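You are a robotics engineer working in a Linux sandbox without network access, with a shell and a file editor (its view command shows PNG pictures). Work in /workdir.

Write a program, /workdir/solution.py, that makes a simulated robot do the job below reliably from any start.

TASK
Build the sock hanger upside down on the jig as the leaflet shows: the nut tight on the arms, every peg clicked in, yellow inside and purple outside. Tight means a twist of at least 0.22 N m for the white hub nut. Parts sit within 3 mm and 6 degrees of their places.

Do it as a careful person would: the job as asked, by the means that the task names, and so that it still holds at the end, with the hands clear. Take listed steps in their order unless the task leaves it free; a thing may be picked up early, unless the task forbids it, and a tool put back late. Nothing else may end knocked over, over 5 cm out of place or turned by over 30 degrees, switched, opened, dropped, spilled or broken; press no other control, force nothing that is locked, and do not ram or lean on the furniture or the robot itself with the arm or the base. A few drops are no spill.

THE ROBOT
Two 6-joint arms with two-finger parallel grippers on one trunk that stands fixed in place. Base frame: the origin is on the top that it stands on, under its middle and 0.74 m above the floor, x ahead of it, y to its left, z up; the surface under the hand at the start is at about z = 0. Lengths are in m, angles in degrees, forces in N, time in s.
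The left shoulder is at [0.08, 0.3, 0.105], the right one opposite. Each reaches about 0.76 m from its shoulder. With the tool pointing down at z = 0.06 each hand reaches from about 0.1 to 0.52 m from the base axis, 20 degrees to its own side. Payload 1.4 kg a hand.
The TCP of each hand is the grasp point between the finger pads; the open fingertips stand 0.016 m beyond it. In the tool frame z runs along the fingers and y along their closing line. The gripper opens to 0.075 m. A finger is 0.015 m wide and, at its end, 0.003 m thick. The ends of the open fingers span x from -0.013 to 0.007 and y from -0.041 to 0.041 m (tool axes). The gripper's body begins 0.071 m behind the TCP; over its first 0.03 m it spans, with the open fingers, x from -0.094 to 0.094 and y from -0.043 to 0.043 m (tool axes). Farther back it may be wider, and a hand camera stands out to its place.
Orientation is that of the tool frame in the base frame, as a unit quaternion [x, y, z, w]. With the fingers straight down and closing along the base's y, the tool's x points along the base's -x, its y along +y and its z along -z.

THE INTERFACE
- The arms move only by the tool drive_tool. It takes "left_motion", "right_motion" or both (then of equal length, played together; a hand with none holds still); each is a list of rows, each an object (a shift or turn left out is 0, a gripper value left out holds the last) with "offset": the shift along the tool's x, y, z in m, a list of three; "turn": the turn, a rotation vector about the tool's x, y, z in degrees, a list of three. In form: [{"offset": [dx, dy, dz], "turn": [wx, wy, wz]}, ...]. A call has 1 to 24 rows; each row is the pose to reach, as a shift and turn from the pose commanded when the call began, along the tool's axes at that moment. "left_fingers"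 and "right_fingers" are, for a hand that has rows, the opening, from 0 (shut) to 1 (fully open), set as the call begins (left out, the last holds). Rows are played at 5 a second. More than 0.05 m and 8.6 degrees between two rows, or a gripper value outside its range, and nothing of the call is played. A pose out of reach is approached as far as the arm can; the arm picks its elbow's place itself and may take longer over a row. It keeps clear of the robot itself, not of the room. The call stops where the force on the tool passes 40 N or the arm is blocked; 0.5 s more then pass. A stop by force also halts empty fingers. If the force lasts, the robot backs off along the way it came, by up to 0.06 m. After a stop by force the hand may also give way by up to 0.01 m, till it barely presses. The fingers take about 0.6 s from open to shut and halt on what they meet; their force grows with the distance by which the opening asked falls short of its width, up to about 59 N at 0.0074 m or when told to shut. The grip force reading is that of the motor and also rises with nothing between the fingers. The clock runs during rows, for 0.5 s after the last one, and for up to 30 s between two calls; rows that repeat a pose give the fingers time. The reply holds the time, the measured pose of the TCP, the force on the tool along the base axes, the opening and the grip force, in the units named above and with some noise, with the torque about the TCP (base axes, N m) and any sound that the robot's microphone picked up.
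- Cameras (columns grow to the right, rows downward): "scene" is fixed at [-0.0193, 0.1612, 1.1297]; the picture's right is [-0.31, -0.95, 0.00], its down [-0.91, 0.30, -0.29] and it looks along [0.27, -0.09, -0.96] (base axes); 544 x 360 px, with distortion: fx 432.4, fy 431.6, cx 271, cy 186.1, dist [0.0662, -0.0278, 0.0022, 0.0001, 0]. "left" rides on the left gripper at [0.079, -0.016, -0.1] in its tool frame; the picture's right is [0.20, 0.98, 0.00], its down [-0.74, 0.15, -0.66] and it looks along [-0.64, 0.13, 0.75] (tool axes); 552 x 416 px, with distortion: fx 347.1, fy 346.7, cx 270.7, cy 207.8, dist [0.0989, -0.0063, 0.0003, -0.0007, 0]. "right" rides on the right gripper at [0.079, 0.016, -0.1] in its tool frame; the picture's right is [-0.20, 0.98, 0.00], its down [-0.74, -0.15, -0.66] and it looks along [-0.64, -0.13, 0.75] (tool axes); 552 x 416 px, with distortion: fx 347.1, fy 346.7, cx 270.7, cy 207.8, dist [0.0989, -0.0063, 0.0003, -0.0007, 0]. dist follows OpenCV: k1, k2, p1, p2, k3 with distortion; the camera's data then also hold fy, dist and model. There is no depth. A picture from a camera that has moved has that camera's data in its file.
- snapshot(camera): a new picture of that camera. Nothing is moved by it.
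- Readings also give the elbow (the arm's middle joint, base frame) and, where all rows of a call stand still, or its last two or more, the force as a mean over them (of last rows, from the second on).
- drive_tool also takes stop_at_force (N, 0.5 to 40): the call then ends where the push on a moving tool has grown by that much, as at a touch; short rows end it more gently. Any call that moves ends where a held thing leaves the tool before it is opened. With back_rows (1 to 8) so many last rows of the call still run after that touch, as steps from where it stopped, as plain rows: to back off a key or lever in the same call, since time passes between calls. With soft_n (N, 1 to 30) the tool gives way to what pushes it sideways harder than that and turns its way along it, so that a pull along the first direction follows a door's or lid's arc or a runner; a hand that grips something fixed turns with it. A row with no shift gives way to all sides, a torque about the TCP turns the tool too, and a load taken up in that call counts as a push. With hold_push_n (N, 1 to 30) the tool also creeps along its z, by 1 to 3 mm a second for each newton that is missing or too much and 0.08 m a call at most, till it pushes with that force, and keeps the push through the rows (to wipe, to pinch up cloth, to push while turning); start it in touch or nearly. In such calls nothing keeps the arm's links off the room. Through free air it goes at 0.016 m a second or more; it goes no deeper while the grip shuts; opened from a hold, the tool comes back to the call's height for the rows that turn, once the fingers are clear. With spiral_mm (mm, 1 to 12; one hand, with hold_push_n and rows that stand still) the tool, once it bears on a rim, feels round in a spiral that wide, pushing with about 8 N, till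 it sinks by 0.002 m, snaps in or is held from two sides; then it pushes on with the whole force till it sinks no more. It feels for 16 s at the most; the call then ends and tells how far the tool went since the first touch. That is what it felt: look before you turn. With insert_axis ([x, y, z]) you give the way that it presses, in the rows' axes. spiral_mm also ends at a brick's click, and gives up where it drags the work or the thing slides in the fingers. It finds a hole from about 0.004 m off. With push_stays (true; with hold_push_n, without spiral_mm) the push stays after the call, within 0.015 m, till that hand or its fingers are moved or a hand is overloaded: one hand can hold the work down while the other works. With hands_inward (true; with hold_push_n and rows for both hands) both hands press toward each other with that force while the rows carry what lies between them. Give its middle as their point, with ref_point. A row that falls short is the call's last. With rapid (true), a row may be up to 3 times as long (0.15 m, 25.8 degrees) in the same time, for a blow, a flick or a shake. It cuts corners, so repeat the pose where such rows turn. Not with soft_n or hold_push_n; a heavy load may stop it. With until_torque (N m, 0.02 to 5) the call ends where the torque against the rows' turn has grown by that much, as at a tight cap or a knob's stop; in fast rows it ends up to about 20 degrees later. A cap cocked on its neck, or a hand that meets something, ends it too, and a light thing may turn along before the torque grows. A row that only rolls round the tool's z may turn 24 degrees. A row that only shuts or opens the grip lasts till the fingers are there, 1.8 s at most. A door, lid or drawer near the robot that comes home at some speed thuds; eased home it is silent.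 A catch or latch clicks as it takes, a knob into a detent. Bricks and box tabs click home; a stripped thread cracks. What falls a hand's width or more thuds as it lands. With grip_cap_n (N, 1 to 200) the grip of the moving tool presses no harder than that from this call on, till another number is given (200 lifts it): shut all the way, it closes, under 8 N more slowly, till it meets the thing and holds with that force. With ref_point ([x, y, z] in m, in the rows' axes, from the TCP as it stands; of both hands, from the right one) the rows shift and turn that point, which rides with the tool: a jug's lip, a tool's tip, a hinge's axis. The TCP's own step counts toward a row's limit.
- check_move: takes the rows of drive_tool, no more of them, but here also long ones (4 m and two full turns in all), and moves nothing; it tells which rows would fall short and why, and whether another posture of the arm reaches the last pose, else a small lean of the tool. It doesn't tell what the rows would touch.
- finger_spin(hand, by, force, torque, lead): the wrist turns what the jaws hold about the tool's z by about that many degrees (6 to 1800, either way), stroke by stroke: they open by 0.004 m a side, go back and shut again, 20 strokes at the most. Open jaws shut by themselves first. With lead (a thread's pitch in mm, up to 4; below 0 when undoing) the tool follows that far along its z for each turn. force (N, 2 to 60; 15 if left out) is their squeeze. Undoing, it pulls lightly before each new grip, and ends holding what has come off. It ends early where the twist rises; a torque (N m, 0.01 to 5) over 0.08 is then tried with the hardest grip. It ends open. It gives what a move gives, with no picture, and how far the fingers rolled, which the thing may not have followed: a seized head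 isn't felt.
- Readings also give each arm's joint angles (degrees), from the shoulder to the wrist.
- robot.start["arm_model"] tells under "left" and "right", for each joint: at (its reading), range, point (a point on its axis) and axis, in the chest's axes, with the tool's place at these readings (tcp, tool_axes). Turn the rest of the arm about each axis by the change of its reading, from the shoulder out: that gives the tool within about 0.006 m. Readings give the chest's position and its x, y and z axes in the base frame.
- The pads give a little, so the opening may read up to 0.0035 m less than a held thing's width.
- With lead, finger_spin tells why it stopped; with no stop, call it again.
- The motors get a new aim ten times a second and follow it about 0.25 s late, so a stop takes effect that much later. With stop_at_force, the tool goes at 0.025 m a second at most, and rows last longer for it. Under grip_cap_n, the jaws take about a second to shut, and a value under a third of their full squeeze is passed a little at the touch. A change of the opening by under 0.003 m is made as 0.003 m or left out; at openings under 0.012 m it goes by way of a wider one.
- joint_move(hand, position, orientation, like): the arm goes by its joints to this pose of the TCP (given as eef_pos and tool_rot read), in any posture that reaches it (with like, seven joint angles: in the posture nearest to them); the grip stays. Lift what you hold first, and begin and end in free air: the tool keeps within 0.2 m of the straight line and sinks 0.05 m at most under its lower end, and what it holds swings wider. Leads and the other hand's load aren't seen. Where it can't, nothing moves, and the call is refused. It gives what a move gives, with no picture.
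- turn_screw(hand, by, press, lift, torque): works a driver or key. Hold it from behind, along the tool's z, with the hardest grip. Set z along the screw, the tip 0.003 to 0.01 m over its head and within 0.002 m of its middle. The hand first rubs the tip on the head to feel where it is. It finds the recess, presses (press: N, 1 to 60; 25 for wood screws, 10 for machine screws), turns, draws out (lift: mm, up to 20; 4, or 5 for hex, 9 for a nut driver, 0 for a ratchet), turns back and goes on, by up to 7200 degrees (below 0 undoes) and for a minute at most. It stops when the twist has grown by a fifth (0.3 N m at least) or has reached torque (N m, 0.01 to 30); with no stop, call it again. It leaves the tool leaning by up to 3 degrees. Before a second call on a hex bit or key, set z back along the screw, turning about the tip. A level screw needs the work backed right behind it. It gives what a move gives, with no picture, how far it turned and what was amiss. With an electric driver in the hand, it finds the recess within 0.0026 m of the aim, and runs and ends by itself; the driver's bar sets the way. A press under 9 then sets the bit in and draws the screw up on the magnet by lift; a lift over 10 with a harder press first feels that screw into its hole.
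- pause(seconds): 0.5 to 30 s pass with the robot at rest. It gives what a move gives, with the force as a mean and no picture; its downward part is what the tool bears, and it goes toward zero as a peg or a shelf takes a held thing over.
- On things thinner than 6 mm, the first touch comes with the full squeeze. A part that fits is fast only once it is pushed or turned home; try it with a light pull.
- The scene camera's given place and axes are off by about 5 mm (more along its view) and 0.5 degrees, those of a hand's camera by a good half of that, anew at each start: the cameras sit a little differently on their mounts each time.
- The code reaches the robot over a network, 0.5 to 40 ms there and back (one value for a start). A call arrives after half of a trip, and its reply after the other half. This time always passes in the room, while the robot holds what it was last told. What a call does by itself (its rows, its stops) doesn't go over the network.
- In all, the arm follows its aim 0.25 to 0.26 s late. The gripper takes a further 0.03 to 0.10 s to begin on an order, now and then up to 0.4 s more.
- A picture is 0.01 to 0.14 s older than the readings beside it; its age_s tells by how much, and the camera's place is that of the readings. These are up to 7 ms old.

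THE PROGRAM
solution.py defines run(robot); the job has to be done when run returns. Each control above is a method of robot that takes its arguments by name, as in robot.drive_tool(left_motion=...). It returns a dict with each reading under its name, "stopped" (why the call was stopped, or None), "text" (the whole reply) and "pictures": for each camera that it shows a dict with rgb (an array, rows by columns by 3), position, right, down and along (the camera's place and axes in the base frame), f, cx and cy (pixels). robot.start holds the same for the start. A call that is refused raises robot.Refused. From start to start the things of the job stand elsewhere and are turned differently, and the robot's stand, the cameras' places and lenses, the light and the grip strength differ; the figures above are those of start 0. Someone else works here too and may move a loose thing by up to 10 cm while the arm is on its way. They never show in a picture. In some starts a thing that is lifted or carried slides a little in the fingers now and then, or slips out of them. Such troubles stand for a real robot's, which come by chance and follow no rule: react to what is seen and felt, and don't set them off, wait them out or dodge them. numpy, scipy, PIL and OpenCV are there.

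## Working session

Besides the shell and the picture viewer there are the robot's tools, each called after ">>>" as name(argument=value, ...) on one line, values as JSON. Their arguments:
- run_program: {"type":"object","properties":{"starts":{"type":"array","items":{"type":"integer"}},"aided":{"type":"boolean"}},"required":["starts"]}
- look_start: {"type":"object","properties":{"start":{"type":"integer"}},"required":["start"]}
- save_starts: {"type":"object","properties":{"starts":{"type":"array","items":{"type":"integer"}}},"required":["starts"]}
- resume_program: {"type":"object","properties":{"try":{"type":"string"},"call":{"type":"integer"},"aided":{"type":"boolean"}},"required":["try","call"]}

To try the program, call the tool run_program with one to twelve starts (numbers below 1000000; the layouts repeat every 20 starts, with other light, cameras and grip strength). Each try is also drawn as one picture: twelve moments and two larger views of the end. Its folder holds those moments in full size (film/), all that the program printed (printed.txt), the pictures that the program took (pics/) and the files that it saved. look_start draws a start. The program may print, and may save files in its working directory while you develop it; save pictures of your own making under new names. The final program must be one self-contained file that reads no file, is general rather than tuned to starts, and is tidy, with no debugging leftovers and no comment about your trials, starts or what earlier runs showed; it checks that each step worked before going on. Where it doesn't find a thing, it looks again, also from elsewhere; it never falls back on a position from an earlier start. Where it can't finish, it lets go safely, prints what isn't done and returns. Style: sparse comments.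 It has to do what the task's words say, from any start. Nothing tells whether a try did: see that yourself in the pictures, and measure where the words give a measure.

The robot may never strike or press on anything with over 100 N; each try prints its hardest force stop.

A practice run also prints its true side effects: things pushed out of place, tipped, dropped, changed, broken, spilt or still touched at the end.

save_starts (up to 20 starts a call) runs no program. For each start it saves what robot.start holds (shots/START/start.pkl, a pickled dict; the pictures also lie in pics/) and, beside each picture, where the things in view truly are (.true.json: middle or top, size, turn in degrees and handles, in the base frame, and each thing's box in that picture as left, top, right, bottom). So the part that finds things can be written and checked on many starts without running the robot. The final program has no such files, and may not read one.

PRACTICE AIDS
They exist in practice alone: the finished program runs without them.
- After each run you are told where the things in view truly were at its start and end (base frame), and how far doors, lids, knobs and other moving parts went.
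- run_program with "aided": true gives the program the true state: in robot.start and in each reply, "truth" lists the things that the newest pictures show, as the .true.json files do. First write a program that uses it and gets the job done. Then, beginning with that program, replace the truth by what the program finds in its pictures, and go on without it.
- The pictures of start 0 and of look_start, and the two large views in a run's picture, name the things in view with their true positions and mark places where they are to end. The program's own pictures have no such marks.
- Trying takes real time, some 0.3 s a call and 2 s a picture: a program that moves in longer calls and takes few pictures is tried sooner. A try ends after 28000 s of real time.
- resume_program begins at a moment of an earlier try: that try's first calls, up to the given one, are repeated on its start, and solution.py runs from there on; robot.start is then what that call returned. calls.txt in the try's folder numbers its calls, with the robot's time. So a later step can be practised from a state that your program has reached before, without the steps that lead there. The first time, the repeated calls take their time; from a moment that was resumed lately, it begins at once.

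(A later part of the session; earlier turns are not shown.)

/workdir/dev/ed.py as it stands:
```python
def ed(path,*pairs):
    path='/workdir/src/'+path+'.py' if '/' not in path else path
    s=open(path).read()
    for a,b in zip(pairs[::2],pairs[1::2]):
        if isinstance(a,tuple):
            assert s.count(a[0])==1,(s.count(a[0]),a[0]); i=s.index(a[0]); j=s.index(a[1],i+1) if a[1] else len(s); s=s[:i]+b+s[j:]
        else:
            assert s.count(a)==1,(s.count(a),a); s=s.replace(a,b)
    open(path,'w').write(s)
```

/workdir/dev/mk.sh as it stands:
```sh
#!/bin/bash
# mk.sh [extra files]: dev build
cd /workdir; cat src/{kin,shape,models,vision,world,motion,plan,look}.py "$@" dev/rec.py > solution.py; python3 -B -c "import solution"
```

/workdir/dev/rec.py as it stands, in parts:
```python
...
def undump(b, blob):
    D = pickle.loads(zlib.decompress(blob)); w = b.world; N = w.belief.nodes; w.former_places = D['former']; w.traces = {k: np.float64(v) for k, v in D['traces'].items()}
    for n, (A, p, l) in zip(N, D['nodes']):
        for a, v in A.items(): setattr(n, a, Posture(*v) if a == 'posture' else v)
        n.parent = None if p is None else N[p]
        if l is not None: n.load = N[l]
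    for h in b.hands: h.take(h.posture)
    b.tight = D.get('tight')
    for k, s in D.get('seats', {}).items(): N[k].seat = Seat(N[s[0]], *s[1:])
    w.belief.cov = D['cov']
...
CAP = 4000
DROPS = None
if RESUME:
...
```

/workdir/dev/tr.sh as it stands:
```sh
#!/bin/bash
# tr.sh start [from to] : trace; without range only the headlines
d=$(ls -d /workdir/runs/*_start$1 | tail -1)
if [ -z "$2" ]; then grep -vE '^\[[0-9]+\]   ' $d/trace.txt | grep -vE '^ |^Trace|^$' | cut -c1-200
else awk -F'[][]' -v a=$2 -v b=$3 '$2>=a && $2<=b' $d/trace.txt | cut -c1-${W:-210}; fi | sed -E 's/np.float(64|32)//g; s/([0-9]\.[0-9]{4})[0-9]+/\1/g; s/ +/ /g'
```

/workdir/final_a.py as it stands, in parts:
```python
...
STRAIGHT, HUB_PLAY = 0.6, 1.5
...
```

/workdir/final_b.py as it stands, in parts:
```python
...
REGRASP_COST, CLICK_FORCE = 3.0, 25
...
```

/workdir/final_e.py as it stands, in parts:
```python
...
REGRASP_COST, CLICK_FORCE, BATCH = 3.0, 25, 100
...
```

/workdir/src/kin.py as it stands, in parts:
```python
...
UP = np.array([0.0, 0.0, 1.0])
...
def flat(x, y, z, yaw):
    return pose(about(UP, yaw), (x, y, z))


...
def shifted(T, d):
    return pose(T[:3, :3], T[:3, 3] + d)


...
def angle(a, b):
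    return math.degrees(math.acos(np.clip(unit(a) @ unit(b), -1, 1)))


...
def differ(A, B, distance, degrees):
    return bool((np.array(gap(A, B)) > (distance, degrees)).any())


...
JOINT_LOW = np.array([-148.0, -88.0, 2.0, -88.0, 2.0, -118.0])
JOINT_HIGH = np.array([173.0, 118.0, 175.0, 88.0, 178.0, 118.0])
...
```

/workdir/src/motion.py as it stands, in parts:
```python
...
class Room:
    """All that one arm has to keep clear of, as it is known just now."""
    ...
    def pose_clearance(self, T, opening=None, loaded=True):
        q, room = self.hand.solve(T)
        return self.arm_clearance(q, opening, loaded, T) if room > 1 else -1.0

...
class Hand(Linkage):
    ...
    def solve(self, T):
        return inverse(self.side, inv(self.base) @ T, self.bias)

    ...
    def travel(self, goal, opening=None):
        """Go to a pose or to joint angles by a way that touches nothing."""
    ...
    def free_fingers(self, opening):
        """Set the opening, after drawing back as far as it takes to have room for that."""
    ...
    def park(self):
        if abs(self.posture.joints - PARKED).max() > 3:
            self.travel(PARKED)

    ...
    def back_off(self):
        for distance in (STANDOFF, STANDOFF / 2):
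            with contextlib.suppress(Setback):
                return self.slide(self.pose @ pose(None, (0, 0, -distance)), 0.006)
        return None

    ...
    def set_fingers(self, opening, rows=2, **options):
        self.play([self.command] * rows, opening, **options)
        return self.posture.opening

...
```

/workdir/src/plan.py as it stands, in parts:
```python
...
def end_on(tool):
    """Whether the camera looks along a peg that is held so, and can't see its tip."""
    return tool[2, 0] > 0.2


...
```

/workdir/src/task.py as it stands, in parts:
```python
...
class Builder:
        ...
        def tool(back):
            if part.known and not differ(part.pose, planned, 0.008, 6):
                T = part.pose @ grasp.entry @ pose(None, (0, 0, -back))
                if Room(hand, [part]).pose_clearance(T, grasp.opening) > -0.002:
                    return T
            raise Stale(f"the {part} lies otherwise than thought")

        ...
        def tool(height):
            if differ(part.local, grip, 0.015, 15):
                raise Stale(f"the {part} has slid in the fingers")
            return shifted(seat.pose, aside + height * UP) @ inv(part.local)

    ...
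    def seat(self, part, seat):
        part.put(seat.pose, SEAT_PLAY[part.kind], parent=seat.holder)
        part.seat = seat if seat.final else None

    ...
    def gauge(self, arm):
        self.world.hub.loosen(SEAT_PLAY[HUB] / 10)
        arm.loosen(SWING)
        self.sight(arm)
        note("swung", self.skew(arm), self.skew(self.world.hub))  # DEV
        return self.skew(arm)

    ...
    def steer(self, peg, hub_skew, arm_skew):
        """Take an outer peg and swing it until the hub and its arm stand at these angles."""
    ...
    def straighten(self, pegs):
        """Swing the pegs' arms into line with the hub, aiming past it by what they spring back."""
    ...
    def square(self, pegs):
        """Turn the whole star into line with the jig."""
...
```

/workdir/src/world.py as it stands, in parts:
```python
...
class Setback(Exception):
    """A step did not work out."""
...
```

```bash
cd /workdir; cp -r src src_057; cat > dev/e31.py <<'E'
from ed import ed
ed('kin',
'''    room = np.minimum(q - JOINT_LOW, JOINT_HIGH - q).min(-1)
    return q, np.minimum(room, 500 * (1 - stretch))
''','''    room = np.minimum(q - JOINT_LOW, JOINT_HIGH - q).min(-1)
    folding = 68 + 0.4 * q[..., 2] - q[..., 3]  # a stretched arm can't fold its wrist all the way
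    return q, np.minimum(room, np.minimum(folding, 500 * (1 - stretch)))
''')
ed('motion',
('    def free_fingers(self, opening):','    def park(self):'),
'''    def free_fingers(self, opening):
        """Set the opening, after drawing back as far as it takes to have room for that."""
        room, before = Room(self), self.posture.opening
        retreats = (T for rise in (0.0, 0.03, 0.06, 0.1)
                    for T in (self.pose @ flat(0, 0, -rise, 0), shifted(self.pose, rise * UP))
                    if self.solve(T)[1] > (6 if rise else 1) and all(
                        room.pose_clearance(T, width) > 0.005
                        for width in ((before + opening) / 2, opening)))
        if (T := next(retreats, None)) is None:
            self.park()
        elif differ(T, self.pose, 0.01, 1):
            self.travel(T)
        if self.set_fingers(opening, 1) > opening + 0.004 and opening < before:
            self.set_fingers(before)
            self.back_off()
            raise Setback("something is between the fingers")

''')
ed('models','rests=[(90, 0), (94, 90)]','rests=[(91, 0), (94, 90)]')
ed('plan',
'((90, 0, 15.5), (94, 90, 11.8), (90, 180, 15.5), (94, 270, 11.8))','((91, 0, 15.5), (94, 90, 11.8), (91, 180, 15.5), (94, 270, 11.8))',
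'''        costs[:, [seat.clicks for seat in seats]] += [15 * end_on(tool) for tool in tools]
''','''        costs[:, [seat.clicks for seat in seats]] += [
            15 * end_on(tool) + max(angle(tool[:3, 2], -UP) - STEEPEST_CLICK, 0) for tool in tools]
''',
'REGRASP_COST, CLICK_FORCE, BATCH = 3.0, 25, 100','REGRASP_COST, CLICK_FORCE, STEEPEST_CLICK, BATCH = 3.0, 25, 50, 100')
ed('task',
'''        self.tight = False

''','''        self.tight = False
        self.spring_back, self.hub_share = 0.4, 1.0

''',
'''            if planner.held and last and last.seat.final and not move.seat.final:
''','''            if last and not move.seat.final and (last.seat.final or not planner.held):
''',
('    def straighten(self, pegs):','    def square(self, pegs):'),
'''    def straighten(self, pegs):
        """Swing the pegs' arms into line with the hub, learning how far to aim past that.

        An arm springs back a little, and the hub may turn through its play before the arm gives.
        """
        hub = self.world.hub
        for peg, attempt in itertools.product(pegs, range(3)):
            skew, before = self.skew(peg.parent), self.skew(hub)
            if abs(skew) > STRAIGHT + 0.15 * attempt:
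                way = -np.sign(skew)
                play = max(HUB_PLAY - way * before, 0)
                with contextlib.suppress(Setback):
                    self.steer(peg, before + way * play * self.hub_share, way * self.spring_back)
                    beyond, turned = way * self.gauge(peg.parent), way * (self.skew(hub) - before)
                    self.spring_back = np.clip(self.spring_back - 0.5 * beyond, -0.5, 1.5)
                    self.hub_share += (np.clip(1.2 * turned, 0, play) - self.hub_share * play) / 3.5

''')
E
cd dev; (python p5.py 0 1 2 3 4 5 6 7 8 9 > /tmp/p5a0.txt & python p5.py 10 11 12 13 14 15 16 17 18 19 > /tmp/p5b0.txt; wait); python e31.py; (python p5.py 0 1 2 3 4 5 6 7 8 9 > /tmp/p5a.txt & python p5.py 10 11 12 13 14 15 16 17 18 19 > /tmp/p5b.txt; wait); cat /tmp/p5a0.txt /tmp/p5b0.txt; echo; cat /tmp/p5a.txt /tmp/p5b.txt
```

```text
0 r20 r30 r20 l20 r10 l40 r20 l30 r10 r10 r_r56 l30 2
1 l19 l19 l9 l9 l9 l9 l19 l19 l9 l9 l9 l9 0
2 r20 r29 r29 r19 r20 r9 r30 r39 rtl39 r9 r20 r9 1
3 l19 r29 l29 r19 l9 l29 l19 l29 r19 l19 l19 r19 0
4 r29 l29 r20 rtl30 r19 r19 l29 r29 r20 rtl30 r9 r19 1
5 r19 l19 r20 rtr20 l9 rtl9 r9 l19 r20 r20 l19 rtl9 5
6 l20 l20 rtl30 l10 l10 l10 l30 l30 l40 l10 l10 r40 1
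7 r20 l29 r29 l19 r19 l29 r19 l19 l19 rtl19 l19 r9 1
8 l20 r30 l29 r20 l10 l29 l20 l29 r20 l19 l20 r20 0
9 l20 l19 rtl19 l10 l9 l9 l30 l29 l39 l10 l9 l19 1
10 l20 r30 l30 r30 l10 l30 l20 l30 r30 l20 l20 r20 1
11 r20 r20 r20 r10 r10 r10 r20 r30 r30 r10 r10 r10 0
12 l20 l19 l19 l9 l9 l9 l20 l29 l19 l9 l9 l9 0
13 r19 l29 r29 r19 l19 r29 l29 l29 r19 r19 l29 r29 0
14 r29 l29 r19 rtl29 r19 r19 l29 r29 r19 rtl29 r9 r19 1
15 r19 l29 r30 l19 r19 r20 r19 l19 l19 r30 l19 r9 0
16 l19 r29 l29 r29 l9 l29 l19 l29 r19 l19 l19 r19 0
17 r29 l29 r20 rtl30 r19 r19 l29 r29 r20 rtl30 r9 r19 1
18 r20 r19 r10 r19 r19 r9 r29 r19 r30 r9 r19 r9 0
19 r20 r30 r20 r30 r10 r20 r30 r40 r10 rtl30 r10 r20 1

0 r20 r30 r20 l20 r10 l40 rtr30 l30 r10 r10 r_rtl20 l30 3
1 l19 l19 l9 l9 l9 l9 l19 l19 l9 l9 l9 l9 0
2 r20 r29 r30 r19 r20 r9 r30 r39 rtl39 r9 r20 r9 1
3 l19 r29 l29 r29 l9 l29 l19 l29 r19 l19 l19 r19 0
4 r29 l29 r20 rtl30 r19 r19 r29 l29 r20 rtl30 r9 r19 1
5 r19 l19 r20 rtr20 l9 rtl9 r9 l19 r20 r20 l19 rtl9 5
6 l20 l20 rtl30 l10 l10 l10 l30 l30 l40 l10 l10 r40 1
7 r20 l29 r29 l19 r19 l29 r10 l19 r29 l19 l29 r9 0
8 l20 r30 l29 r30 l10 l29 l20 l29 r20 l19 l20 r20 0
9 l20 l19 rtl29 l10 l9 l9 l30 l29 l39 l10 l9 l19 1
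10 l20 r30 l30 r30 l10 l30 l20 l30 r30 l20 l20 r20 1
11 r30 r30 r20 r10 r10 r10 r30 r30 r30 r10 r10 r10 0
12 l20 l19 l19 l9 l9 l9 l20 l29 l19 l9 l9 l9 0
13 r19 l29 r29 r19 l19 r29 l29 l29 r19 r19 l29 r29 0
14 r29 l29 r19 rtl29 r19 r19 r29 l29 r19 rtl29 r9 r19 1
15 r20 l29 rtr30 l19 r19 r30 r19 l19 l19 r30 l19 r9 1
16 l19 r29 l29 r29 l9 l29 l19 l29 r29 l19 l19 r19 0
17 r29 l29 r20 rtl30 r19 r19 r29 l29 r20 rtl30 r9 r19 1
18 r29 r29 r10 r19 r19 r9 r29 r19 r30 r9 r19 r9 0
19 r30 r30 r20 r30 r10 r20 r30 r40 r10 rtl30 r10 r20 1
```

```bash
cd /workdir; for d in runs/0[345]*_start*; do [ -f $d/trace.txt ] || continue; grep -E 'PUT .* peg|down|click|SETBACK|stale' $d/trace.txt | sed -E 's/np.float(64|32)//g' | awk -v d=$d '/PUT/ { on=0; for(i=1;i<=NF;i++) if($i=="lean") { l=$(i+2); if (l>45) {on=1; printf "\n%s %s lean %s %s:", d, $1, l, $(NF-2)} } next } on { $1=""; sub(/down \[0. 0. 0.\]/,""); printf " %s;", substr($0,1,46) }' | cut -c1-250; done | grep -v '^$'
```

```text
runs/030_start101 [1874] lean 50 True:   [0.65 0.15 6.41];  click 19.5 1;
runs/030_start101 [1911] lean 57 True:   [-0.03 0. 5.65];  click 19.5 1;  SETBACK the grip on the purple peg failed ['i;  stale the purple peg lies otherwise than thou;  SETBACK the grip on the purple peg failed ['i;
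runs/030_start101 [2270] lean 56 False:   [-0.62 -0.38 0.21];
runs/030_start103 [961] lean 57 True:   [0.89 0.82 7.96];  click 24 1;
runs/030_start117 [893] lean 70 True:  SETBACK the purple peg slipped out ['install';
runs/030_start117 [1038] lean 68 True:  SETBACK the purple peg slipped out ['install';
runs/030_start117 [1239] lean 70 True:   [0.33 0.81 7.58];  click 19.5 1;  SETBACK the purple peg can't be reached ['ins;  SETBACK the purple peg can't be reached ['ins;  SETBACK the purple peg can't be reached ['ins;  SETBACK the purple peg can't be
runs/033_start84 [730] lean 50 True:   [ 0.17 -1.66 6.1 ];  click 15 1;
runs/041_start140 [980] lean 46 False:   [-1.22 -0.61 -2.47];
runs/057_start400 [1019] lean 46 False:   [-0.91 -0.78 -2.17];
runs/057_start400 [1230] lean 50 False:   [-0.07 -0.19 0.32];
runs/057_start404 [811] lean 50 True:   [ 0.11 -1.42 6.16];  click 15 1;
runs/057_start404 [928] lean 66 True:   [ 1.41 -0.64 7.23];  click 19.5 0;  stale the yellow peg has slid in the fingers;
runs/057_start404 [945] lean 63 True:  stale the yellow peg has slid in the fingers;
runs/057_start404 [948] lean 60 False:   [ 1.78 -2.42 2.48];
runs/057_start404 [1084] lean 50 True:   [-2.21 -3.24 -5.78];  SETBACK the purple peg does not go in ['insta;
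runs/057_start404 [1094] lean 48 True:   [-3.23 -4.4 -5.5 ];  SETBACK the purple peg does not go in ['insta;
runs/057_start404 [1104] lean 49 False:   [ 0.38 -0.07 0.11];
runs/057_start412 [1216] lean 46 True:   [-0.39 0.16 6.62];  click 15 1;
runs/057_start413 [1068] lean 50 False:   [-0.15 -0.14 0.73];
runs/057_start413 [2410] lean 53 True:   [-2.37 -2.04 -5.28];  SETBACK the purple peg does not go in ['insta;
runs/057_start413 [2422] lean 54 True:   [-1.99 -3.17 -7.98];  SETBACK the purple peg does not go in ['insta;
runs/057_start413 [2461] lean 72 True:   [ -3.88 -3.2 -10.23];  SETBACK the purple peg does not go in ['insta;
runs/057_start413 [2499] lean 61 True:   [-4.5 -1.08 -6.78];  SETBACK the purple peg does not go in ['insta;
runs/057_start413 [2536] lean 72 True:   [ -5.14 -2.78 -16.26];  SETBACK the purple peg does not go in ['insta;
runs/057_start413 [2575] lean 66 True:   [ -4.1 -3.77 -14.9 ];  SETBACK the purple peg does not go in ['insta;
runs/057_start413 [2586] lean 68 True:   [ -5.93 -3.74 -16.45];  SETBACK the purple peg does not go in ['insta;
runs/057_start418 [1206] lean 71 True:   [-0.34 0.2 7.94];  click 24 1;
```

```bash
cd /workdir; cd dev; (timeout 560 python m1.py 0 4 > /tmp/m1a.txt & timeout 560 python m1.py 1 4 > /tmp/m1b.txt; wait); cat /tmp/m1a.txt /tmp/m1b.txt
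```

```text
{'plain': 271, 'skew': 30, 'drag': 14, 'none': 0}
{'plain': 268, 'skew': 28, 'drag': 11, 'none': 0}
```

```bash
cd /workdir; grep -nE '^(DROPS|CAP) ' runs/057_start400/solution.py; cat dev/x_fake.py; cat dev/final.sh; bash dev/mk.sh src/task.py && sed -i "s/^DROPS = None/$(grep -E '^DROPS ' runs/057_start400/solution.py)/; s/^CAP = .*/CAP = 2600/" solution.py && grep -nE '^(DROPS|CAP) ' solution.py; python3 -B -c "import solution"; df -h /workdir | tail -1; free -m | head -2
```

```text
2938:CAP = 4600
2939:DROPS = dict(hub=.15, arm=.1, nut=.25, peg=.1)


_set_down = Builder.set_down
def _fake(self, part, hand, seat):
    if part.kind is PEG and seat.final:
        DEV['pegs'] = DEV.get('pegs', 0) + 1
        if DEV['pegs'] == 11:
            self.hover(part, hand, seat)
            hand.slide(shifted(hand.pose, 0.03 * seat.holder.pose[:3, 0] + 0.005 * UP))
            hand.load = part.held_in = None
            hand.set_fingers(hand.posture.opening + LET_GO); hand.back_off()
            self.seat(part, seat); say('DROPPED unnoticed', seat.pose[:3, 3])
            return
    return _set_down(self, part, hand, seat)
Builder.set_down = _fake
#!/bin/bash
cd /workdir; cat src/{kin,shape,models,vision,world,motion,plan,look,task}.py | grep -v '# DEV$' > solution.py; python3 -B -c "import solution"; python3 -B dev/lint.py; md5sum solution.py
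2936:CAP = 2600
2937:DROPS = dict(hub=.15, arm=.1, nut=.25, peg=.1)
/dev/vda        252G  5.1G   77G   7% /
               total        used        free      shared  buff/cache   available
Mem:            3984         401        3414          13         410        3583
```

>>> run_program(starts=[404,407,413,401,411,419], aided=true)

```text
start 404: the program ran to its end; ended at 2606 s after 1581 calls; force stops 0; side effects: none; picture: runs/060_start404/film.png
truly, at the start (base frame, m): hanger hub middle [0.434, -0.271, 0.041], turned -78.0 degrees; hanger arm middle [0.282, 0.274, 0.008], turned 119.0 degrees; hanger arm middle [0.25, 0.372, 0.008], turned -9.0 degrees; hanger arm middle [0.124, 0.215, 0.008], turned 90.0 degrees; hanger arm middle [0.506, 0.335, 0.008], turned -169.0 degrees; hanger arm middle [0.44, 0.242, 0.008], turned 1.0 degrees; hanger arm middle [0.381, 0.455, 0.008], turned 10.0 degrees; white hub nut middle [0.65, -0.242, 0.011], turned -3.0 degrees; yellow hanger peg middle [0.277, -0.19, 0.037], turned -90.0 degrees; yellow hanger peg middle [0.325, -0.24, 0.037], turned -90.0 degrees; yellow hanger peg middle [0.277, -0.29, 0.037], turned -90.0 degrees; yellow hanger peg middle [0.325, -0.34, 0.037], turned -90.0 degrees; yellow hanger peg middle [0.373, -0.24, 0.037], turned -90.0 degrees; yellow hanger peg middle [0.373, -0.29, 0.037], turned -90.0 degrees; purple hanger peg middle [0.277, -0.24, 0.037], turned -90.0 degrees; purple hanger peg middle [0.277, -0.34, 0.037], turned -90.0 degrees
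truly, at the end (base frame, m): hanger hub middle [0.39, 0.051, 0.062], turned -90.0 degrees; hanger arm middle [0.391, 0.127, 0.078], turned 90.0 degrees; hanger arm middle [0.457, 0.088, 0.078], turned 30.0 degrees; hanger arm middle [0.323, 0.013, 0.078], turned -151.0 degrees; hanger arm middle [0.323, 0.089, 0.078], turned 150.0 degrees; hanger arm middle [0.456, 0.012, 0.078], turned -30.0 degrees; hanger arm middle [0.389, -0.027, 0.078], turned -90.0 degrees; white hub nut middle [0.39, 0.051, 0.096], turned 13.0 degrees; yellow hanger peg middle [0.46, 0.09, 0.106], turned 28.0 degrees; yellow hanger peg middle [0.32, 0.011, 0.106], turned -150.0 degrees; yellow hanger peg middle [0.391, 0.13, 0.107], turned -90.0 degrees; yellow hanger peg middle [0.321, 0.091, 0.106], turned -29.0 degrees; yellow hanger peg middle [0.459, 0.01, 0.106], turned -30.0 degrees; purple hanger peg middle [0.5, 0.112, 0.106], turned -151.0 degrees; purple hanger peg middle [0.389, -0.076, 0.107], turned -93.0 degrees; purple hanger peg middle [0.39, 0.176, 0.106], turned 90.0 degrees
EXC KeyboardInterrupt('dev cap') ['play', 'call', 'f']
cpu 264

start 407: the program ran to its end; ended at 1532 s after 861 calls; force stops 0; side effects: none; picture: runs/060_start407/film.png
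truly, at the start (base frame, m): hanger hub middle [0.524, -0.078, 0.041], turned -130.0 degrees; hanger arm middle [0.191, 0.523, 0.008], turned 95.0 degrees; hanger arm middle [0.319, 0.293, 0.008], turned 23.0 degrees; hanger arm middle [0.242, 0.44, 0.008], turned -75.0 degrees; hanger arm middle [0.389, 0.437, 0.008], turned -82.0 degrees; hanger arm middle [0.482, 0.346, 0.008], turned 0.0 degrees; white hub nut middle [0.528, -0.29, 0.011], turned -3.0 degrees; yellow hanger peg middle [0.227, -0.14, 0.037], turned -90.0 degrees; yellow hanger peg middle [0.275, -0.19, 0.037], turned -90.0 degrees; yellow hanger peg middle [0.227, -0.24, 0.037], turned -90.0 degrees; yellow hanger peg middle [0.275, -0.29, 0.037], turned -90.0 degrees; yellow hanger peg middle [0.323, -0.19, 0.037], turned -90.0 degrees; yellow hanger peg middle [0.323, -0.24, 0.037], turned -90.0 degrees; purple hanger peg middle [0.227, -0.19, 0.037], turned -90.0 degrees; purple hanger peg middle [0.227, -0.29, 0.037], turned -90.0 degrees; purple hanger peg middle [0.275, -0.14, 0.037], turned -90.0 degrees
truly, at the end (base frame, m): hanger hub middle [0.34, 0.1, 0.062], turned 89.0 degrees; hanger arm middle [0.34, 0.023, 0.078], turned -89.0 degrees; hanger arm middle [0.406, 0.137, 0.078], turned 30.0 degrees; hanger arm middle [0.273, 0.138, 0.078], turned 151.0 degrees; hanger arm middle [0.34, 0.177, 0.078], turned 90.0 degrees; hanger arm middle [0.273, 0.061, 0.078], turned -149.0 degrees; hanger arm middle [0.406, 0.061, 0.078], turned -29.0 degrees; white hub nut middle [0.34, 0.1, 0.096], turned 50.0 degrees; yellow hanger peg middle [0.409, 0.139, 0.106], turned -150.0 degrees; yellow hanger peg middle [0.112, -0.047, 0.006], turned -6.0 degrees; yellow hanger peg middle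 [0.27, 0.06, 0.106], turned -148.0 degrees; yellow hanger peg middle [0.34, 0.02, 0.106], turned -88.0 degrees; yellow hanger peg middle [0.27, 0.14, 0.106], turned -29.0 degrees; yellow hanger peg middle [0.409, 0.06, 0.106], turned -29.0 degrees; purple hanger peg middle [0.227, -0.19, 0.037], turned -90.0 degrees; purple hanger peg middle [0.227, -0.29, 0.037], turned -90.0 degrees
Stopped: right hand out of reach, approached as far as the arm can.
Not done: 1 x yellow peg not mounted, 6 x purple peg not mounted, 3 x arm out of line.
cpu 245

start 413: the program ran to its end; ended at 2320 s after 1367 calls; force stops 0; side effects: none; picture: runs/060_start413/film.png
truly, at the start (base frame, m): hanger hub middle [0.454, -0.235, 0.029], turned -27.0 degrees; hanger arm middle [0.202, 0.29, 0.008], turned -133.0 degrees; hanger arm middle [0.288, 0.421, 0.008], turned -85.0 degrees; hanger arm middle [0.348, 0.449, 0.008], turned -86.0 degrees; hanger arm middle [0.43, 0.293, 0.008], turned 8.0 degrees; hanger arm middle [0.476, 0.516, 0.008], turned 101.0 degrees; hanger arm middle [0.556, 0.384, 0.008], turned 60.0 degrees; white hub nut middle [0.679, -0.189, 0.011], turned 166.0 degrees; yellow hanger peg middle [0.277, -0.14, 0.037], turned -90.0 degrees; yellow hanger peg middle [0.325, -0.19, 0.037], turned -90.0 degrees; yellow hanger peg middle [0.277, -0.24, 0.037], turned -90.0 degrees; yellow hanger peg middle [0.325, -0.29, 0.037], turned -90.0 degrees; yellow hanger peg middle [0.373, -0.19, 0.037], turned -90.0 degrees; yellow hanger peg middle [0.373, -0.24, 0.037], turned -90.0 degrees; purple hanger peg middle [0.277, -0.19, 0.037], turned -90.0 degrees; purple hanger peg middle [0.277, -0.29, 0.037], turned -90.0 degrees
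truly, at the end (base frame, m): hanger hub middle [0.39, 0.101, 0.062], turned 89.0 degrees; hanger arm middle [0.324, 0.139, 0.078], turned 150.0 degrees; hanger arm middle [0.323, 0.063, 0.078], turned -150.0 degrees; hanger arm middle [0.389, 0.023, 0.078], turned -90.0 degrees; hanger arm middle [0.39, 0.177, 0.078], turned 90.0 degrees; hanger arm middle [0.457, 0.138, 0.078], turned 30.0 degrees; hanger arm middle [0.456, 0.061, 0.078], turned -30.0 degrees; white hub nut middle [0.39, 0.101, 0.096], turned -107.0 degrees; yellow hanger peg middle [0.39, 0.18, 0.106], turned -90.0 degrees; yellow hanger peg middle [0.46, 0.14, 0.106], turned 28.0 degrees; yellow hanger peg middle [0.459, 0.06, 0.106], turned -31.0 degrees; yellow hanger peg middle [0.389, 0.02, 0.106], turned -90.0 degrees; yellow hanger peg middle [0.32, 0.061, 0.106], turned -150.0 degrees; yellow hanger peg middle [0.322, 0.141, 0.106], turned -30.0 degrees; purple hanger peg middle [0.499, 0.037, 0.106], turned -31.0 degrees; purple hanger peg middle [0.28, 0.038, 0.106], turned 30.0 degrees
The sock hanger is built, true to 1.3 mm.
cpu 333

start 401: the program ran to its end; ended at 2605 s after 1580 calls; force stops 0; side effects: none; picture: runs/060_start401/film.png
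truly, at the start (base frame, m): hanger hub middle [0.573, 0.049, 0.03], turned -85.0 degrees; hanger arm middle [0.173, 0.436, 0.008], turned 9.0 degrees; hanger arm middle [0.568, 0.54, 0.008], turned -101.0 degrees; hanger arm middle [0.151, 0.611, 0.008], turned -166.0 degrees; hanger arm middle [0.44, 0.564, 0.008], turned 97.0 degrees; hanger arm middle [0.244, 0.705, 0.008], turned -20.0 degrees; hanger arm middle [0.363, 0.608, 0.008], turned -89.0 degrees; yellow hanger peg middle [0.277, 0.11, 0.037], turned -90.0 degrees; yellow hanger peg middle [0.325, 0.06, 0.037], turned -90.0 degrees; yellow hanger peg middle [0.277, 0.01, 0.037], turned -90.0 degrees; yellow hanger peg middle [0.325, -0.04, 0.037], turned -90.0 degrees; yellow hanger peg middle [0.373, 0.06, 0.037], turned -90.0 degrees; yellow hanger peg middle [0.373, 0.01, 0.037], turned -90.0 degrees; purple hanger peg middle [0.277, 0.06, 0.037], turned -90.0 degrees; purple hanger peg middle [0.277, -0.04, 0.037], turned -90.0 degrees; purple hanger peg middle [0.325, 0.11, 0.037], turned -90.0 degrees
truly, at the end (base frame, m): hanger hub middle [0.39, 0.349, 0.062], turned -89.0 degrees; hanger arm middle [0.457, 0.311, 0.078], turned -30.0 degrees; hanger arm middle [0.324, 0.31, 0.078], turned -149.0 degrees; hanger arm middle [0.391, 0.273, 0.078], turned -89.0 degrees; hanger arm middle [0.457, 0.388, 0.078], turned 31.0 degrees; hanger arm middle [0.389, 0.426, 0.078], turned 91.0 degrees; hanger arm middle [0.323, 0.387, 0.078], turned 151.0 degrees; white hub nut middle [0.39, 0.349, 0.096], turned 93.0 degrees; yellow hanger peg middle [0.32, 0.389, 0.106], turned -30.0 degrees; yellow hanger peg middle [0.389, 0.429, 0.106], turned -89.0 degrees; yellow hanger peg middle [0.46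, 0.309, 0.106], turned -30.0 degrees; yellow hanger peg middle [0.459, 0.39, 0.106], turned 30.0 degrees; yellow hanger peg middle [0.321, 0.309, 0.106], turned 30.0 degrees; yellow hanger peg middle [0.391, 0.27, 0.106], turned -89.0 degrees; purple hanger peg middle [0.279, 0.411, 0.107], turned -30.0 degrees; purple hanger peg middle [0.499, 0.286, 0.107], turned -31.0 degrees
EXC KeyboardInterrupt('dev cap') ['play', 'call', 'f']
cpu 400

start 411: the program ran to its end; ended at 2394 s after 1440 calls; force stops 0; side effects: none; picture: runs/060_start411/film.png
truly, at the start (base frame, m): hanger hub middle [0.056, -0.141, 0.041], turned -1.0 degrees; hanger arm middle [0.256, 0.187, 0.008], turned -116.0 degrees; hanger arm middle [0.361, 0.185, 0.008], turned 87.0 degrees; hanger arm middle [0.353, 0.367, 0.008], turned -81.0 degrees; hanger arm middle [0.48, 0.199, 0.008], turned -75.0 degrees; hanger arm middle [0.147, 0.094, 0.008], turned 142.0 degrees; hanger arm middle [0.626, 0.227, 0.008], turned 53.0 degrees; white hub nut middle [0.491, -0.416, 0.011], turned 95.0 degrees; yellow hanger peg middle [0.277, -0.29, 0.037], turned -90.0 degrees; yellow hanger peg middle [0.325, -0.34, 0.037], turned -90.0 degrees; yellow hanger peg middle [0.277, -0.39, 0.037], turned -90.0 degrees; yellow hanger peg middle [0.325, -0.44, 0.037], turned -90.0 degrees; yellow hanger peg middle [0.373, -0.34, 0.037], turned -90.0 degrees; yellow hanger peg middle [0.373, -0.39, 0.037], turned -90.0 degrees; purple hanger peg middle [0.277, -0.34, 0.037], turned -90.0 degrees; purple hanger peg middle [0.277, -0.44, 0.037], turned -90.0 degrees
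truly, at the end (base frame, m): hanger hub middle [0.39, -0.051, 0.062], turned 90.0 degrees; hanger arm middle [0.323, -0.088, 0.078], turned -150.0 degrees; hanger arm middle [0.323, -0.012, 0.078], turned 151.0 degrees; hanger arm middle [0.391, 0.026, 0.078], turned 89.0 degrees; hanger arm middle [0.39, -0.127, 0.078], turned -90.0 degrees; hanger arm middle [0.456, -0.089, 0.078], turned -30.0 degrees; hanger arm middle [0.456, -0.012, 0.078], turned 30.0 degrees; white hub nut middle [0.39, -0.051, 0.096], turned 145.0 degrees; yellow hanger peg middle [0.459, -0.09, 0.106], turned -30.0 degrees; yellow hanger peg middle [0.39, -0.13, 0.106], turned -90.0 degrees; yellow hanger peg middle [0.32, -0.09, 0.106], turned 30.0 degrees; yellow hanger peg middle [0.458, -0.011, 0.107], turned 31.0 degrees; yellow hanger peg middle [0.391, 0.029, 0.106], turned -91.0 degrees; yellow hanger peg middle [0.32, -0.01, 0.106], turned -29.0 degrees; purple hanger peg middle [0.28, -0.113, 0.106], turned -150.0 degrees; purple hanger peg middle [0.498, 0.012, 0.106], turned 30.0 degrees
The sock hanger is built, true to 1.5 mm.
cpu 270

start 419: the program ran to its end; ended at 2360 s after 1472 calls; force stops 0; side effects: none; picture: runs/060_start419/film.png
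truly, at the start (base frame, m): hanger hub middle [0.532, -0.221, 0.055], turned -90.0 degrees; hanger arm middle [0.288, 0.412, 0.008], turned 112.0 degrees; hanger arm middle [0.454, 0.272, 0.008], turned -160.0 degrees; hanger arm middle [0.304, 0.171, 0.008], turned 176.0 degrees; hanger arm middle [0.553, 0.116, 0.008], turned 104.0 degrees; hanger arm middle [0.57, 0.337, 0.008], turned 95.0 degrees; hanger arm middle [0.209, 0.267, 0.008], turned -33.0 degrees; white hub nut middle [0.666, -0.25, 0.011], turned -151.0 degrees; yellow hanger peg middle [0.277, -0.24, 0.037], turned -90.0 degrees; yellow hanger peg middle [0.325, -0.29, 0.037], turned -90.0 degrees; yellow hanger peg middle [0.277, -0.34, 0.037], turned -90.0 degrees; yellow hanger peg middle [0.325, -0.39, 0.037], turned -90.0 degrees; yellow hanger peg middle [0.373, -0.29, 0.037], turned -90.0 degrees; yellow hanger peg middle [0.373, -0.34, 0.037], turned -90.0 degrees; purple hanger peg middle [0.277, -0.29, 0.037], turned -90.0 degrees; purple hanger peg middle [0.277, -0.39, 0.037], turned -90.0 degrees
truly, at the end (base frame, m): hanger hub middle [0.39, 0.0, 0.062], turned -90.0 degrees; hanger arm middle [0.323, 0.038, 0.078], turned 150.0 degrees; hanger arm middle [0.456, 0.039, 0.078], turned 30.0 degrees; hanger arm middle [0.389, 0.077, 0.078], turned 91.0 degrees; hanger arm middle [0.389, -0.076, 0.078], turned -90.0 degrees; hanger arm middle [0.456, -0.039, 0.078], turned -30.0 degrees; white hub nut middle [0.39, 0.0, 0.096], turned -156.0 degrees; yellow hanger peg middle [0.459, 0.04, 0.106], turned -149.0 degrees; yellow hanger peg middle [0.389, -0.079, 0.106], turned -90.0 degrees; yellow hanger peg middle [0.389, 0.08, 0.106], turned 92.0 degrees; yellow hanger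 peg middle [0.459, -0.04, 0.106], turned -30.0 degrees; purple hanger peg middle [0.388, 0.127, 0.107], turned -89.0 degrees; purple hanger peg middle [0.389, -0.125, 0.107], turned -92.0 degrees; purple hanger peg middle [0.28, 0.062, 0.107], turned -29.0 degrees; purple hanger peg middle [0.498, -0.063, 0.106], turned -31.0 degrees; purple hanger peg middle [0.499, 0.064, 0.107], turned 31.0 degrees
The sock hanger is built, true to 1.4 mm.
cpu 237
```

```bash
cd /workdir; for s in 404 401 413 411 419; do d=runs/060_start$s; echo; echo "== $d"; grep -E 'DROP|SETBACK|stale' $d/trace.txt | cut -c1-110; grep -E '^\[[0-9]+\] (swung|strays|twist)' $d/trace.txt | sed 's/np.float64//g' | awk '{ gsub(/[][]/," "); if ($2=="swung") { if ($1-last>12) printf "*"; printf "%.1f/%.1f ", $3, $4; last=$1 } else if ($2=="twist") printf "t%.0f ", $NF; else printf "| " }' | cut -c1-900; done
```

```text
== runs/060_start404
[309] DROPPED 3 16 [0.4219, 0.2389, 0.0839] 0
[309]    l 491.5 tcp [419.04 242.8   75.89] lag [  15.03 -231.43   50.18] F [-0.75, 0.44, -0.87] M [0.01, -0.0
[309] SETBACK the arm slipped out ['install', 'set_down', 'hover', 'travel', 'play']
[886] DROPPED 5 24 [0.3564, -0.1597, 0.139] 0
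[886]    l 1480 tcp [ 363.14 -144.49  121.29] lag [142.25 250.79  47.48] F [0.5, -0.78, 0.38] M [-0.01, 0.02, 
[886] SETBACK the purple peg slipped out ['install', 'set_down', 'hover', 'travel', 'play']
[1033] DROPPED 6 23 [0.276, -0.1268, 0.1292] 0
[1033]    r 1707 tcp [ 275.83 -129.66  129.04] lag [-97.13 148.86 -96.96] F [0.0, -0.52, -0.7] M [-0.02, -0.05
[1033] SETBACK the purple peg slipped out ['install', 'set_down', 'hover', 'travel', 'play']
*0.3/0.3 2.6/0.1 1.4/0.1 3.2/-0.1 1.0/0.0 0.6/0.1 t1 t-1 | *0.0/-0.8 *-0.8/-1.3 *-0.3/1.1 *1.0/-1.1 *-0.5/-1.1 *-0.7/-1.0 *1.1/-1.2 *0.5/-1.4 *-0.5/-1.4 *-0.0/-0.5 *0.1/-0.2 

== runs/060_start401
[254] stale the arm lies otherwise than thought
[331] DROPPED 3 18 [0.4685, 0.5573, 0.1167] 0
[331]    l 538.6 tcp [468.89 553.8  112.22] lag [ -26.37 -177.44   -5.86] F [1.73, 1.18, 0.6] M [0.02, 0.04, -
[331] SETBACK the arm slipped out ['install', 'set_down', 'hover', 'travel', 'play']
[629] DROPPED 1 16 [0.2747, 0.0176, 0.1119] 0
[629]    l 1084 tcp [277.43  23.25 106.74] lag [182.78 293.68  36.44] F [0.0, -0.39, -0.7] M [0.01, -0.01, 0.0
[629] SETBACK the yellow peg slipped out ['install', 'set_down', 'hover', 'travel', 'play']
[781] stale the yellow peg lies otherwise than thought
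[882] DROPPED 9 17 [0.3761, 0.1651, 0.1518] 0
[882]    l 1556 tcp [376.33 167.18 149.4 ] lag [ 79.77 138.53  -6.33] F [0.0, -0.09, 0.2] M [0.01, -0.01, 0.0]
[882] SETBACK the yellow peg slipped out ['install', 'set_down', 'hover', 'travel', 'play']
[1035] DROPPED 9 17 [0.4263, 0.1471, 0.1331] 0
[1035]    l 1823 tcp [427.15 149.25 131.67] lag [ 29.54 163.54  16.26] F [0.33, -0.14, 0.1] M [-0.02, 0.02, 0.
[1035] SETBACK the yellow peg slipped out ['install', 'set_down', 'hover', 'travel', 'play']
*1.7/-1.1 2.3/-1.3 1.6/-1.0 1.8/-1.1 1.5/-1.0 1.1/-0.9 t-1 t-0 | *0.3/-1.7 *0.5/-1.8 *-0.3/-1.7 *-0.8/-1.8 *0.8/1.1 *1.4/-1.7 *0.5/-1.9 *-0.9/-1.9 *0.7/1.1 *-0.3/0.3 

== runs/060_start413
[170] DROPPED 19 24 [0.4304, 0.0104, 0.2265] 0
[170]    l 287.4 tcp [428.62  32.8  205.39] lag [ -40.57    3.94 -106.99] F [-0.15, 0.52, -0.17] M [-0.03, 0.0
[170] SETBACK the arm slipped out ['install', 'set_down', 'hover', 'travel', 'play']
[302] DROPPED 10 17 [0.2924, 0.1574, 0.1623] 0
[302]    l 519.8 tcp [292.43 168.36 159.06] lag [  35.72 -108.97  -48.87] F [-1.19, 0.86, -1.17] M [0.02, -0.0
[302] SETBACK the arm slipped out ['install', 'set_down', 'hover', 'travel', 'play']
[439] DROPPED 12 22 [0.556, -0.0785, 0.139] 0
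[439]    r 723.8 tcp [550.27 -76.57 141.87] lag [-162.65  171.08    7.74] F [3.52, 1.35, 1.26] M [0.01, -0.01,
[439] SETBACK the nut slipped out ['install', 'set_down', 'hover', 'travel', 'play']
[447] SETBACK the nut can't be reached ['install', 'make_reachable']
[867] stale the purple peg has slid in the fingers
[868] DROPPED 1 2 [0.3895, -0.0309, 0.1497] 0
[868]    r 1528 tcp [384.75 -27.28 149.28] lag [-0.48  0.27  1.58] F [2.12, 1.73, 1.27] M [0.0, 0.02, -0.01] w
[868] SETBACK the purple peg slipped out ['install', 'set_down', 'hover', 'travel', 'play']
[943] stale the purple peg has slid in the fingers
[970] SETBACK no clear way ['install', 'set_down', 'hover', 'travel', 'route', '_burrow']
[997] SETBACK no clear way ['install', 'set_down', 'hover', 'travel', 'route', '_burrow']
[997] SETBACK no clear way ['install', 'set_down', 'hover', 'travel', 'route', '_burrow']
*1.6/-0.9 -0.2/-1.0 0.2/-1.2 0.8/-1.1 -0.4/-1.0 0.6/-1.3 | *0.3/-1.3 *0.3/-1.3 *-0.0/-0.6 *0.3/-0.7 *-0.1/-0.5 0.3/-0.7 0.0/-0.6 0.4/-0.7 0.3/-0.7 -0.0/-0.7 0.7/-0.6 t-2 | 

== runs/060_start411
[161] DROPPED 3 24 [0.1866, -0.0391, 0.1342] 0
[161]    l 279.9 tcp [184.63 -36.79 134.78] lag [  7.27 -45.23 -16.51] F [-0.18, 0.12, -0.69] M [-0.02, 0.01, 
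[161] SETBACK the hub slipped out ['install', 'set_down', 'hover', 'travel', 'play']
[244] stale the arm lies otherwise than thought
[453] DROPPED 7 15 [0.2769, 0.0606, 0.1254] 0
[453]    r 746.2 tcp [281.13  52.65 118.66] lag [  39.18 -147.03  -10.05] F [0.5, 0.69, 0.01] M [0.01, 0.02, 0
[453] SETBACK the arm slipped out ['install', 'set_down', 'hover', 'travel', 'play']
[512] SETBACK the arm can't be reached ['install', 'make_reachable']
[532] stale the arm lies otherwise than thought
[536] stale the arm lies otherwise than thought
[554] stale the arm has slid in the fingers
[624] DROPPED 11 11 [0.316, -0.0865, 0.1108] 0
[624]    r 1081 tcp [316.14 -93.65 109.32] lag [ 0.68 -0.56 -0.16] F [0.09, 0.07, 0.21] M [0.0, 0.01, 0.0] w 0
[624] SETBACK the arm slipped out ['install', 'set_down', 'hover', 'travel', 'play']
[1163] DROPPED 17 20 [0.2789, 0.0146, 0.2073] 0
[1163]    r 1983 tcp [282.79   7.71 201.99] lag [ -3.64   0.61 -57.68] F [-0.22, -0.68, -0.62] M [0.04, 0.02, 
[1163] SETBACK the purple peg slipped out ['install', 'set_down', 'hover', 'travel', 'play']
*1.0/-0.7 0.5/-0.7 0.3/-0.7 0.9/-0.5 0.4/-0.5 -0.6/-0.4 | *-0.5/-1.1 *0.6/-1.4 *0.5/-0.2 -0.1/-0.3 0.5/-0.3 0.6/-0.3 0.7/-0.2 0.5/-0.2 -0.5/-0.3 | 

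== runs/060_start419
[116] stale the hub lies otherwise than thought
[229] DROPPED 13 20 [0.4212, 0.1493, 0.1076] 0
[229]    l 379.5 tcp [424.02 153.95 106.2 ] lag [-31.95 -68.22   5.9 ] F [-1.0, 0.86, -0.26] M [0.03, -0.01, 0
[229] SETBACK the arm slipped out ['install', 'set_down', 'hover', 'travel', 'play']
[280] SETBACK the arm slipped out ['install', 'set_down', 'hover', 'travel', 'play']
[349] stale the arm lies otherwise than thought
[368] stale the arm has slid in the fingers
[369] DROPPED 1 5 [0.1533, 0.0594, 0.0397] 0
[369]    l 601.9 tcp [160.1   66.09  35.75] lag [-8.19 28.   -4.84] F [0.06, -1.8, -0.18] M [0.02, 0.04, 0.01]
[369] SETBACK the arm slipped out ['install', 'set_down', 'hover', 'travel', 'play']
[453] stale the arm has slid in the fingers
*1.3/-1.5 1.6/-1.2 0.0/-1.3 3.0/-1.6 1.8/-1.5 0.9/-1.2 | *1.5/-1.9 *0.5/-1.6 *-0.9/-1.6 *0.9/1.4 *0.4/-1.5 *-0.1/-1.7 *-0.3/-1.6 *-0.3/-1.9 *0.0/-0.2 0.1/-0.2 0.4/-0.2 0.6/-0.2 -0.3/-0.2 -0.1/-0.4 -0.2/-0.2 t-4 *1.0/-0.2 t-7 *0.5/0.2 t-2 | 
```

```bash
cd /workdir; bash dev/tr.sh 407 | grep -E 'PICK|PUT|SETBACK|stale|DROP|DRAG' | awk -F'[][]' '$2>600' | cut -c1-190 | tail -32
```

```text
[604] PICK yellow peg [0.46 0.09 0.08] left cost 17.6 w 0.0118 at [ 6.98 0. 32.51] lean 16 15 to [0.11 0.11 0.01] tilt 93 94 False cpu 135
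[620] PUT yellow peg [0.46 0.09 0.09] left cost 15.98 w 0.011 at [ 6.85 0. 32.97] lean 16 15 to [0.12 0.11 0.01] tilt 93 94 False cpu 139
[621] DROPPED 12 21 [0.2315, 0.01, 0.1475] 0
[621] SETBACK the yellow peg slipped out ['install', 'set_down', 'hover', 'travel', 'play']
[625] PICK yellow peg [ 0.23 -0.14 0.04] left cost 2.169 w 0.0155 at [ 0. 0. 34.] lean 20 20 to [0.41 0.14 0.08] tilt 0 0 True cpu 141
[640] PUT yellow peg [ 0.23 -0.14 0.06] left cost 1.035 w 0.0152 at [ 0. -0.11 33.61] lean 20 20 to [0.41 0.14 0.08] tilt 0 0 True cpu 142
[659] PICK yellow peg [ 0.32 -0.24 0.04] right cost 2.393 w 0.0155 at [ 0. 0. 34.] lean 30 30 to [0.41 0.06 0.08] tilt 0 0 True cpu 144
[674] PUT yellow peg [ 0.32 -0.24 0.06] right cost 1.452 w 0.0149 at [ 0. 0.32 34.33] lean 30 30 to [0.41 0.06 0.08] tilt 0 0 True cpu 145
[692] PICK yellow peg [0.25 0.03 0.08] right cost 13.14 w 0.0155 at [ 0. 4.97 32.91] lean 44 47 to [ 0.23 -0.14 0.02] tilt 91 0 False cpu 151
[715] PUT yellow peg [0.25 0.03 0.09] right cost 8.088 w 0.0149 at [ 0. 5.73 32.69] lean 46 47 to [ 0.23 -0.14 0.02] tilt 93 0 False cpu 153
[716] DROPPED 10 24 [0.2235, -0.0323, 0.1302] 0
[716] SETBACK the yellow peg slipped out ['install', 'set_down', 'hover', 'travel', 'play']
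[720] PICK yellow peg [ 0.23 -0.24 0.04] right cost 2.168 w 0.0118 at [ 0. 0. 36.] lean 20 20 to [0.27 0.06 0.09] tilt 0 0 True cpu 154
[733] PUT yellow peg [ 0.23 -0.24 0.06] right cost 1.009 w 0.0111 at [-0.25 0. 35.49] lean 20 20 to [0.27 0.06 0.09] tilt 1 0 True cpu 155
[749] PICK yellow peg [ 0.32 -0.19 0.04] right cost 1.89 w 0.0155 at [ 0. 0. 34.] lean 20 21 to [0.27 0.14 0.08] tilt 0 1 True cpu 156
[762] PUT yellow peg [ 0.32 -0.19 0.06] right cost 1.36 w 0.0149 at [ 0. -0.1 33.68] lean 20 21 to [0.27 0.14 0.08] tilt 0 1 True cpu 157
[783] PICK yellow peg [ 0.22 -0.07 0.01] left cost 18.05 w 0.0155 at [ 0. 7.98 34.07] lean 18 17 to [0.23 0.36 0.01] tilt 91 91 False cpu 166
[791] SETBACK no clear way ['install', 'pick', 'approach', 'travel', 'route', '_burrow']
[791] PICK yellow peg [ 0.22 -0.07 0.01] left cost 18.98 w 0.0155 at [ 0. 6.68 30.34] lean 24 24 to [0.22 0.39 0.01] tilt 91 91 False cpu 183
[816] PUT yellow peg [ 0.22 -0.07 0.02] left cost 15.85 w 0.0151 at [-0. 6.68 30.34] lean 25 24 to [0.21 0.41 0.01] tilt 90 91 False cpu 195
[816] SETBACK no clear way ['install', 'set_down', 'hover', 'travel', 'route', '_burrow']
[816] PUT yellow peg [ 0.22 -0.07 0.02] left cost 17.91 w 0.0151 at [-0. 6.68 30.34] lean 25 24 to [0.25 0.4 0.01] tilt 90 91 False cpu 212
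[816] SETBACK no clear way ['install', 'set_down', 'hover', 'travel', 'route', '_burrow']
[816] PUT yellow peg [ 0.22 -0.07 0.02] left cost 7.322 w 0.0151 at [-0. 6.68 30.34] lean 25 24 to [0.15 0.48 0.01] tilt 90 91 False cpu 227
[817] DROPPED 7 24 [0.2552, -0.0811, 0.0375] 0
[817] SETBACK the yellow peg slipped out ['install', 'set_down', 'hover', 'travel', 'play']
[836] PICK yellow peg [ 0.11 -0.05 0.01] right cost 12.93 w 0.0155 at [ 0. 9.27 32.84] lean 43 47 to [ 0.23 -0.24 0.02] tilt 90 0 False cpu 239
[843] SETBACK right hand out of reach, approached as far as the arm can ['install', 'pick', 'approach', 'travel', 'play']
[843] PICK yellow peg [ 0.11 -0.05 0.01] right cost 14.92 w 0.0155 at [ 0. 9.27 32.84] lean 43 47 to [ 0.23 -0.24 0.02] tilt 90 0 False cpu 244
[851] SETBACK right hand out of reach, approached as far as the arm can ['install', 'pick', 'approach', 'travel', 'play']
```

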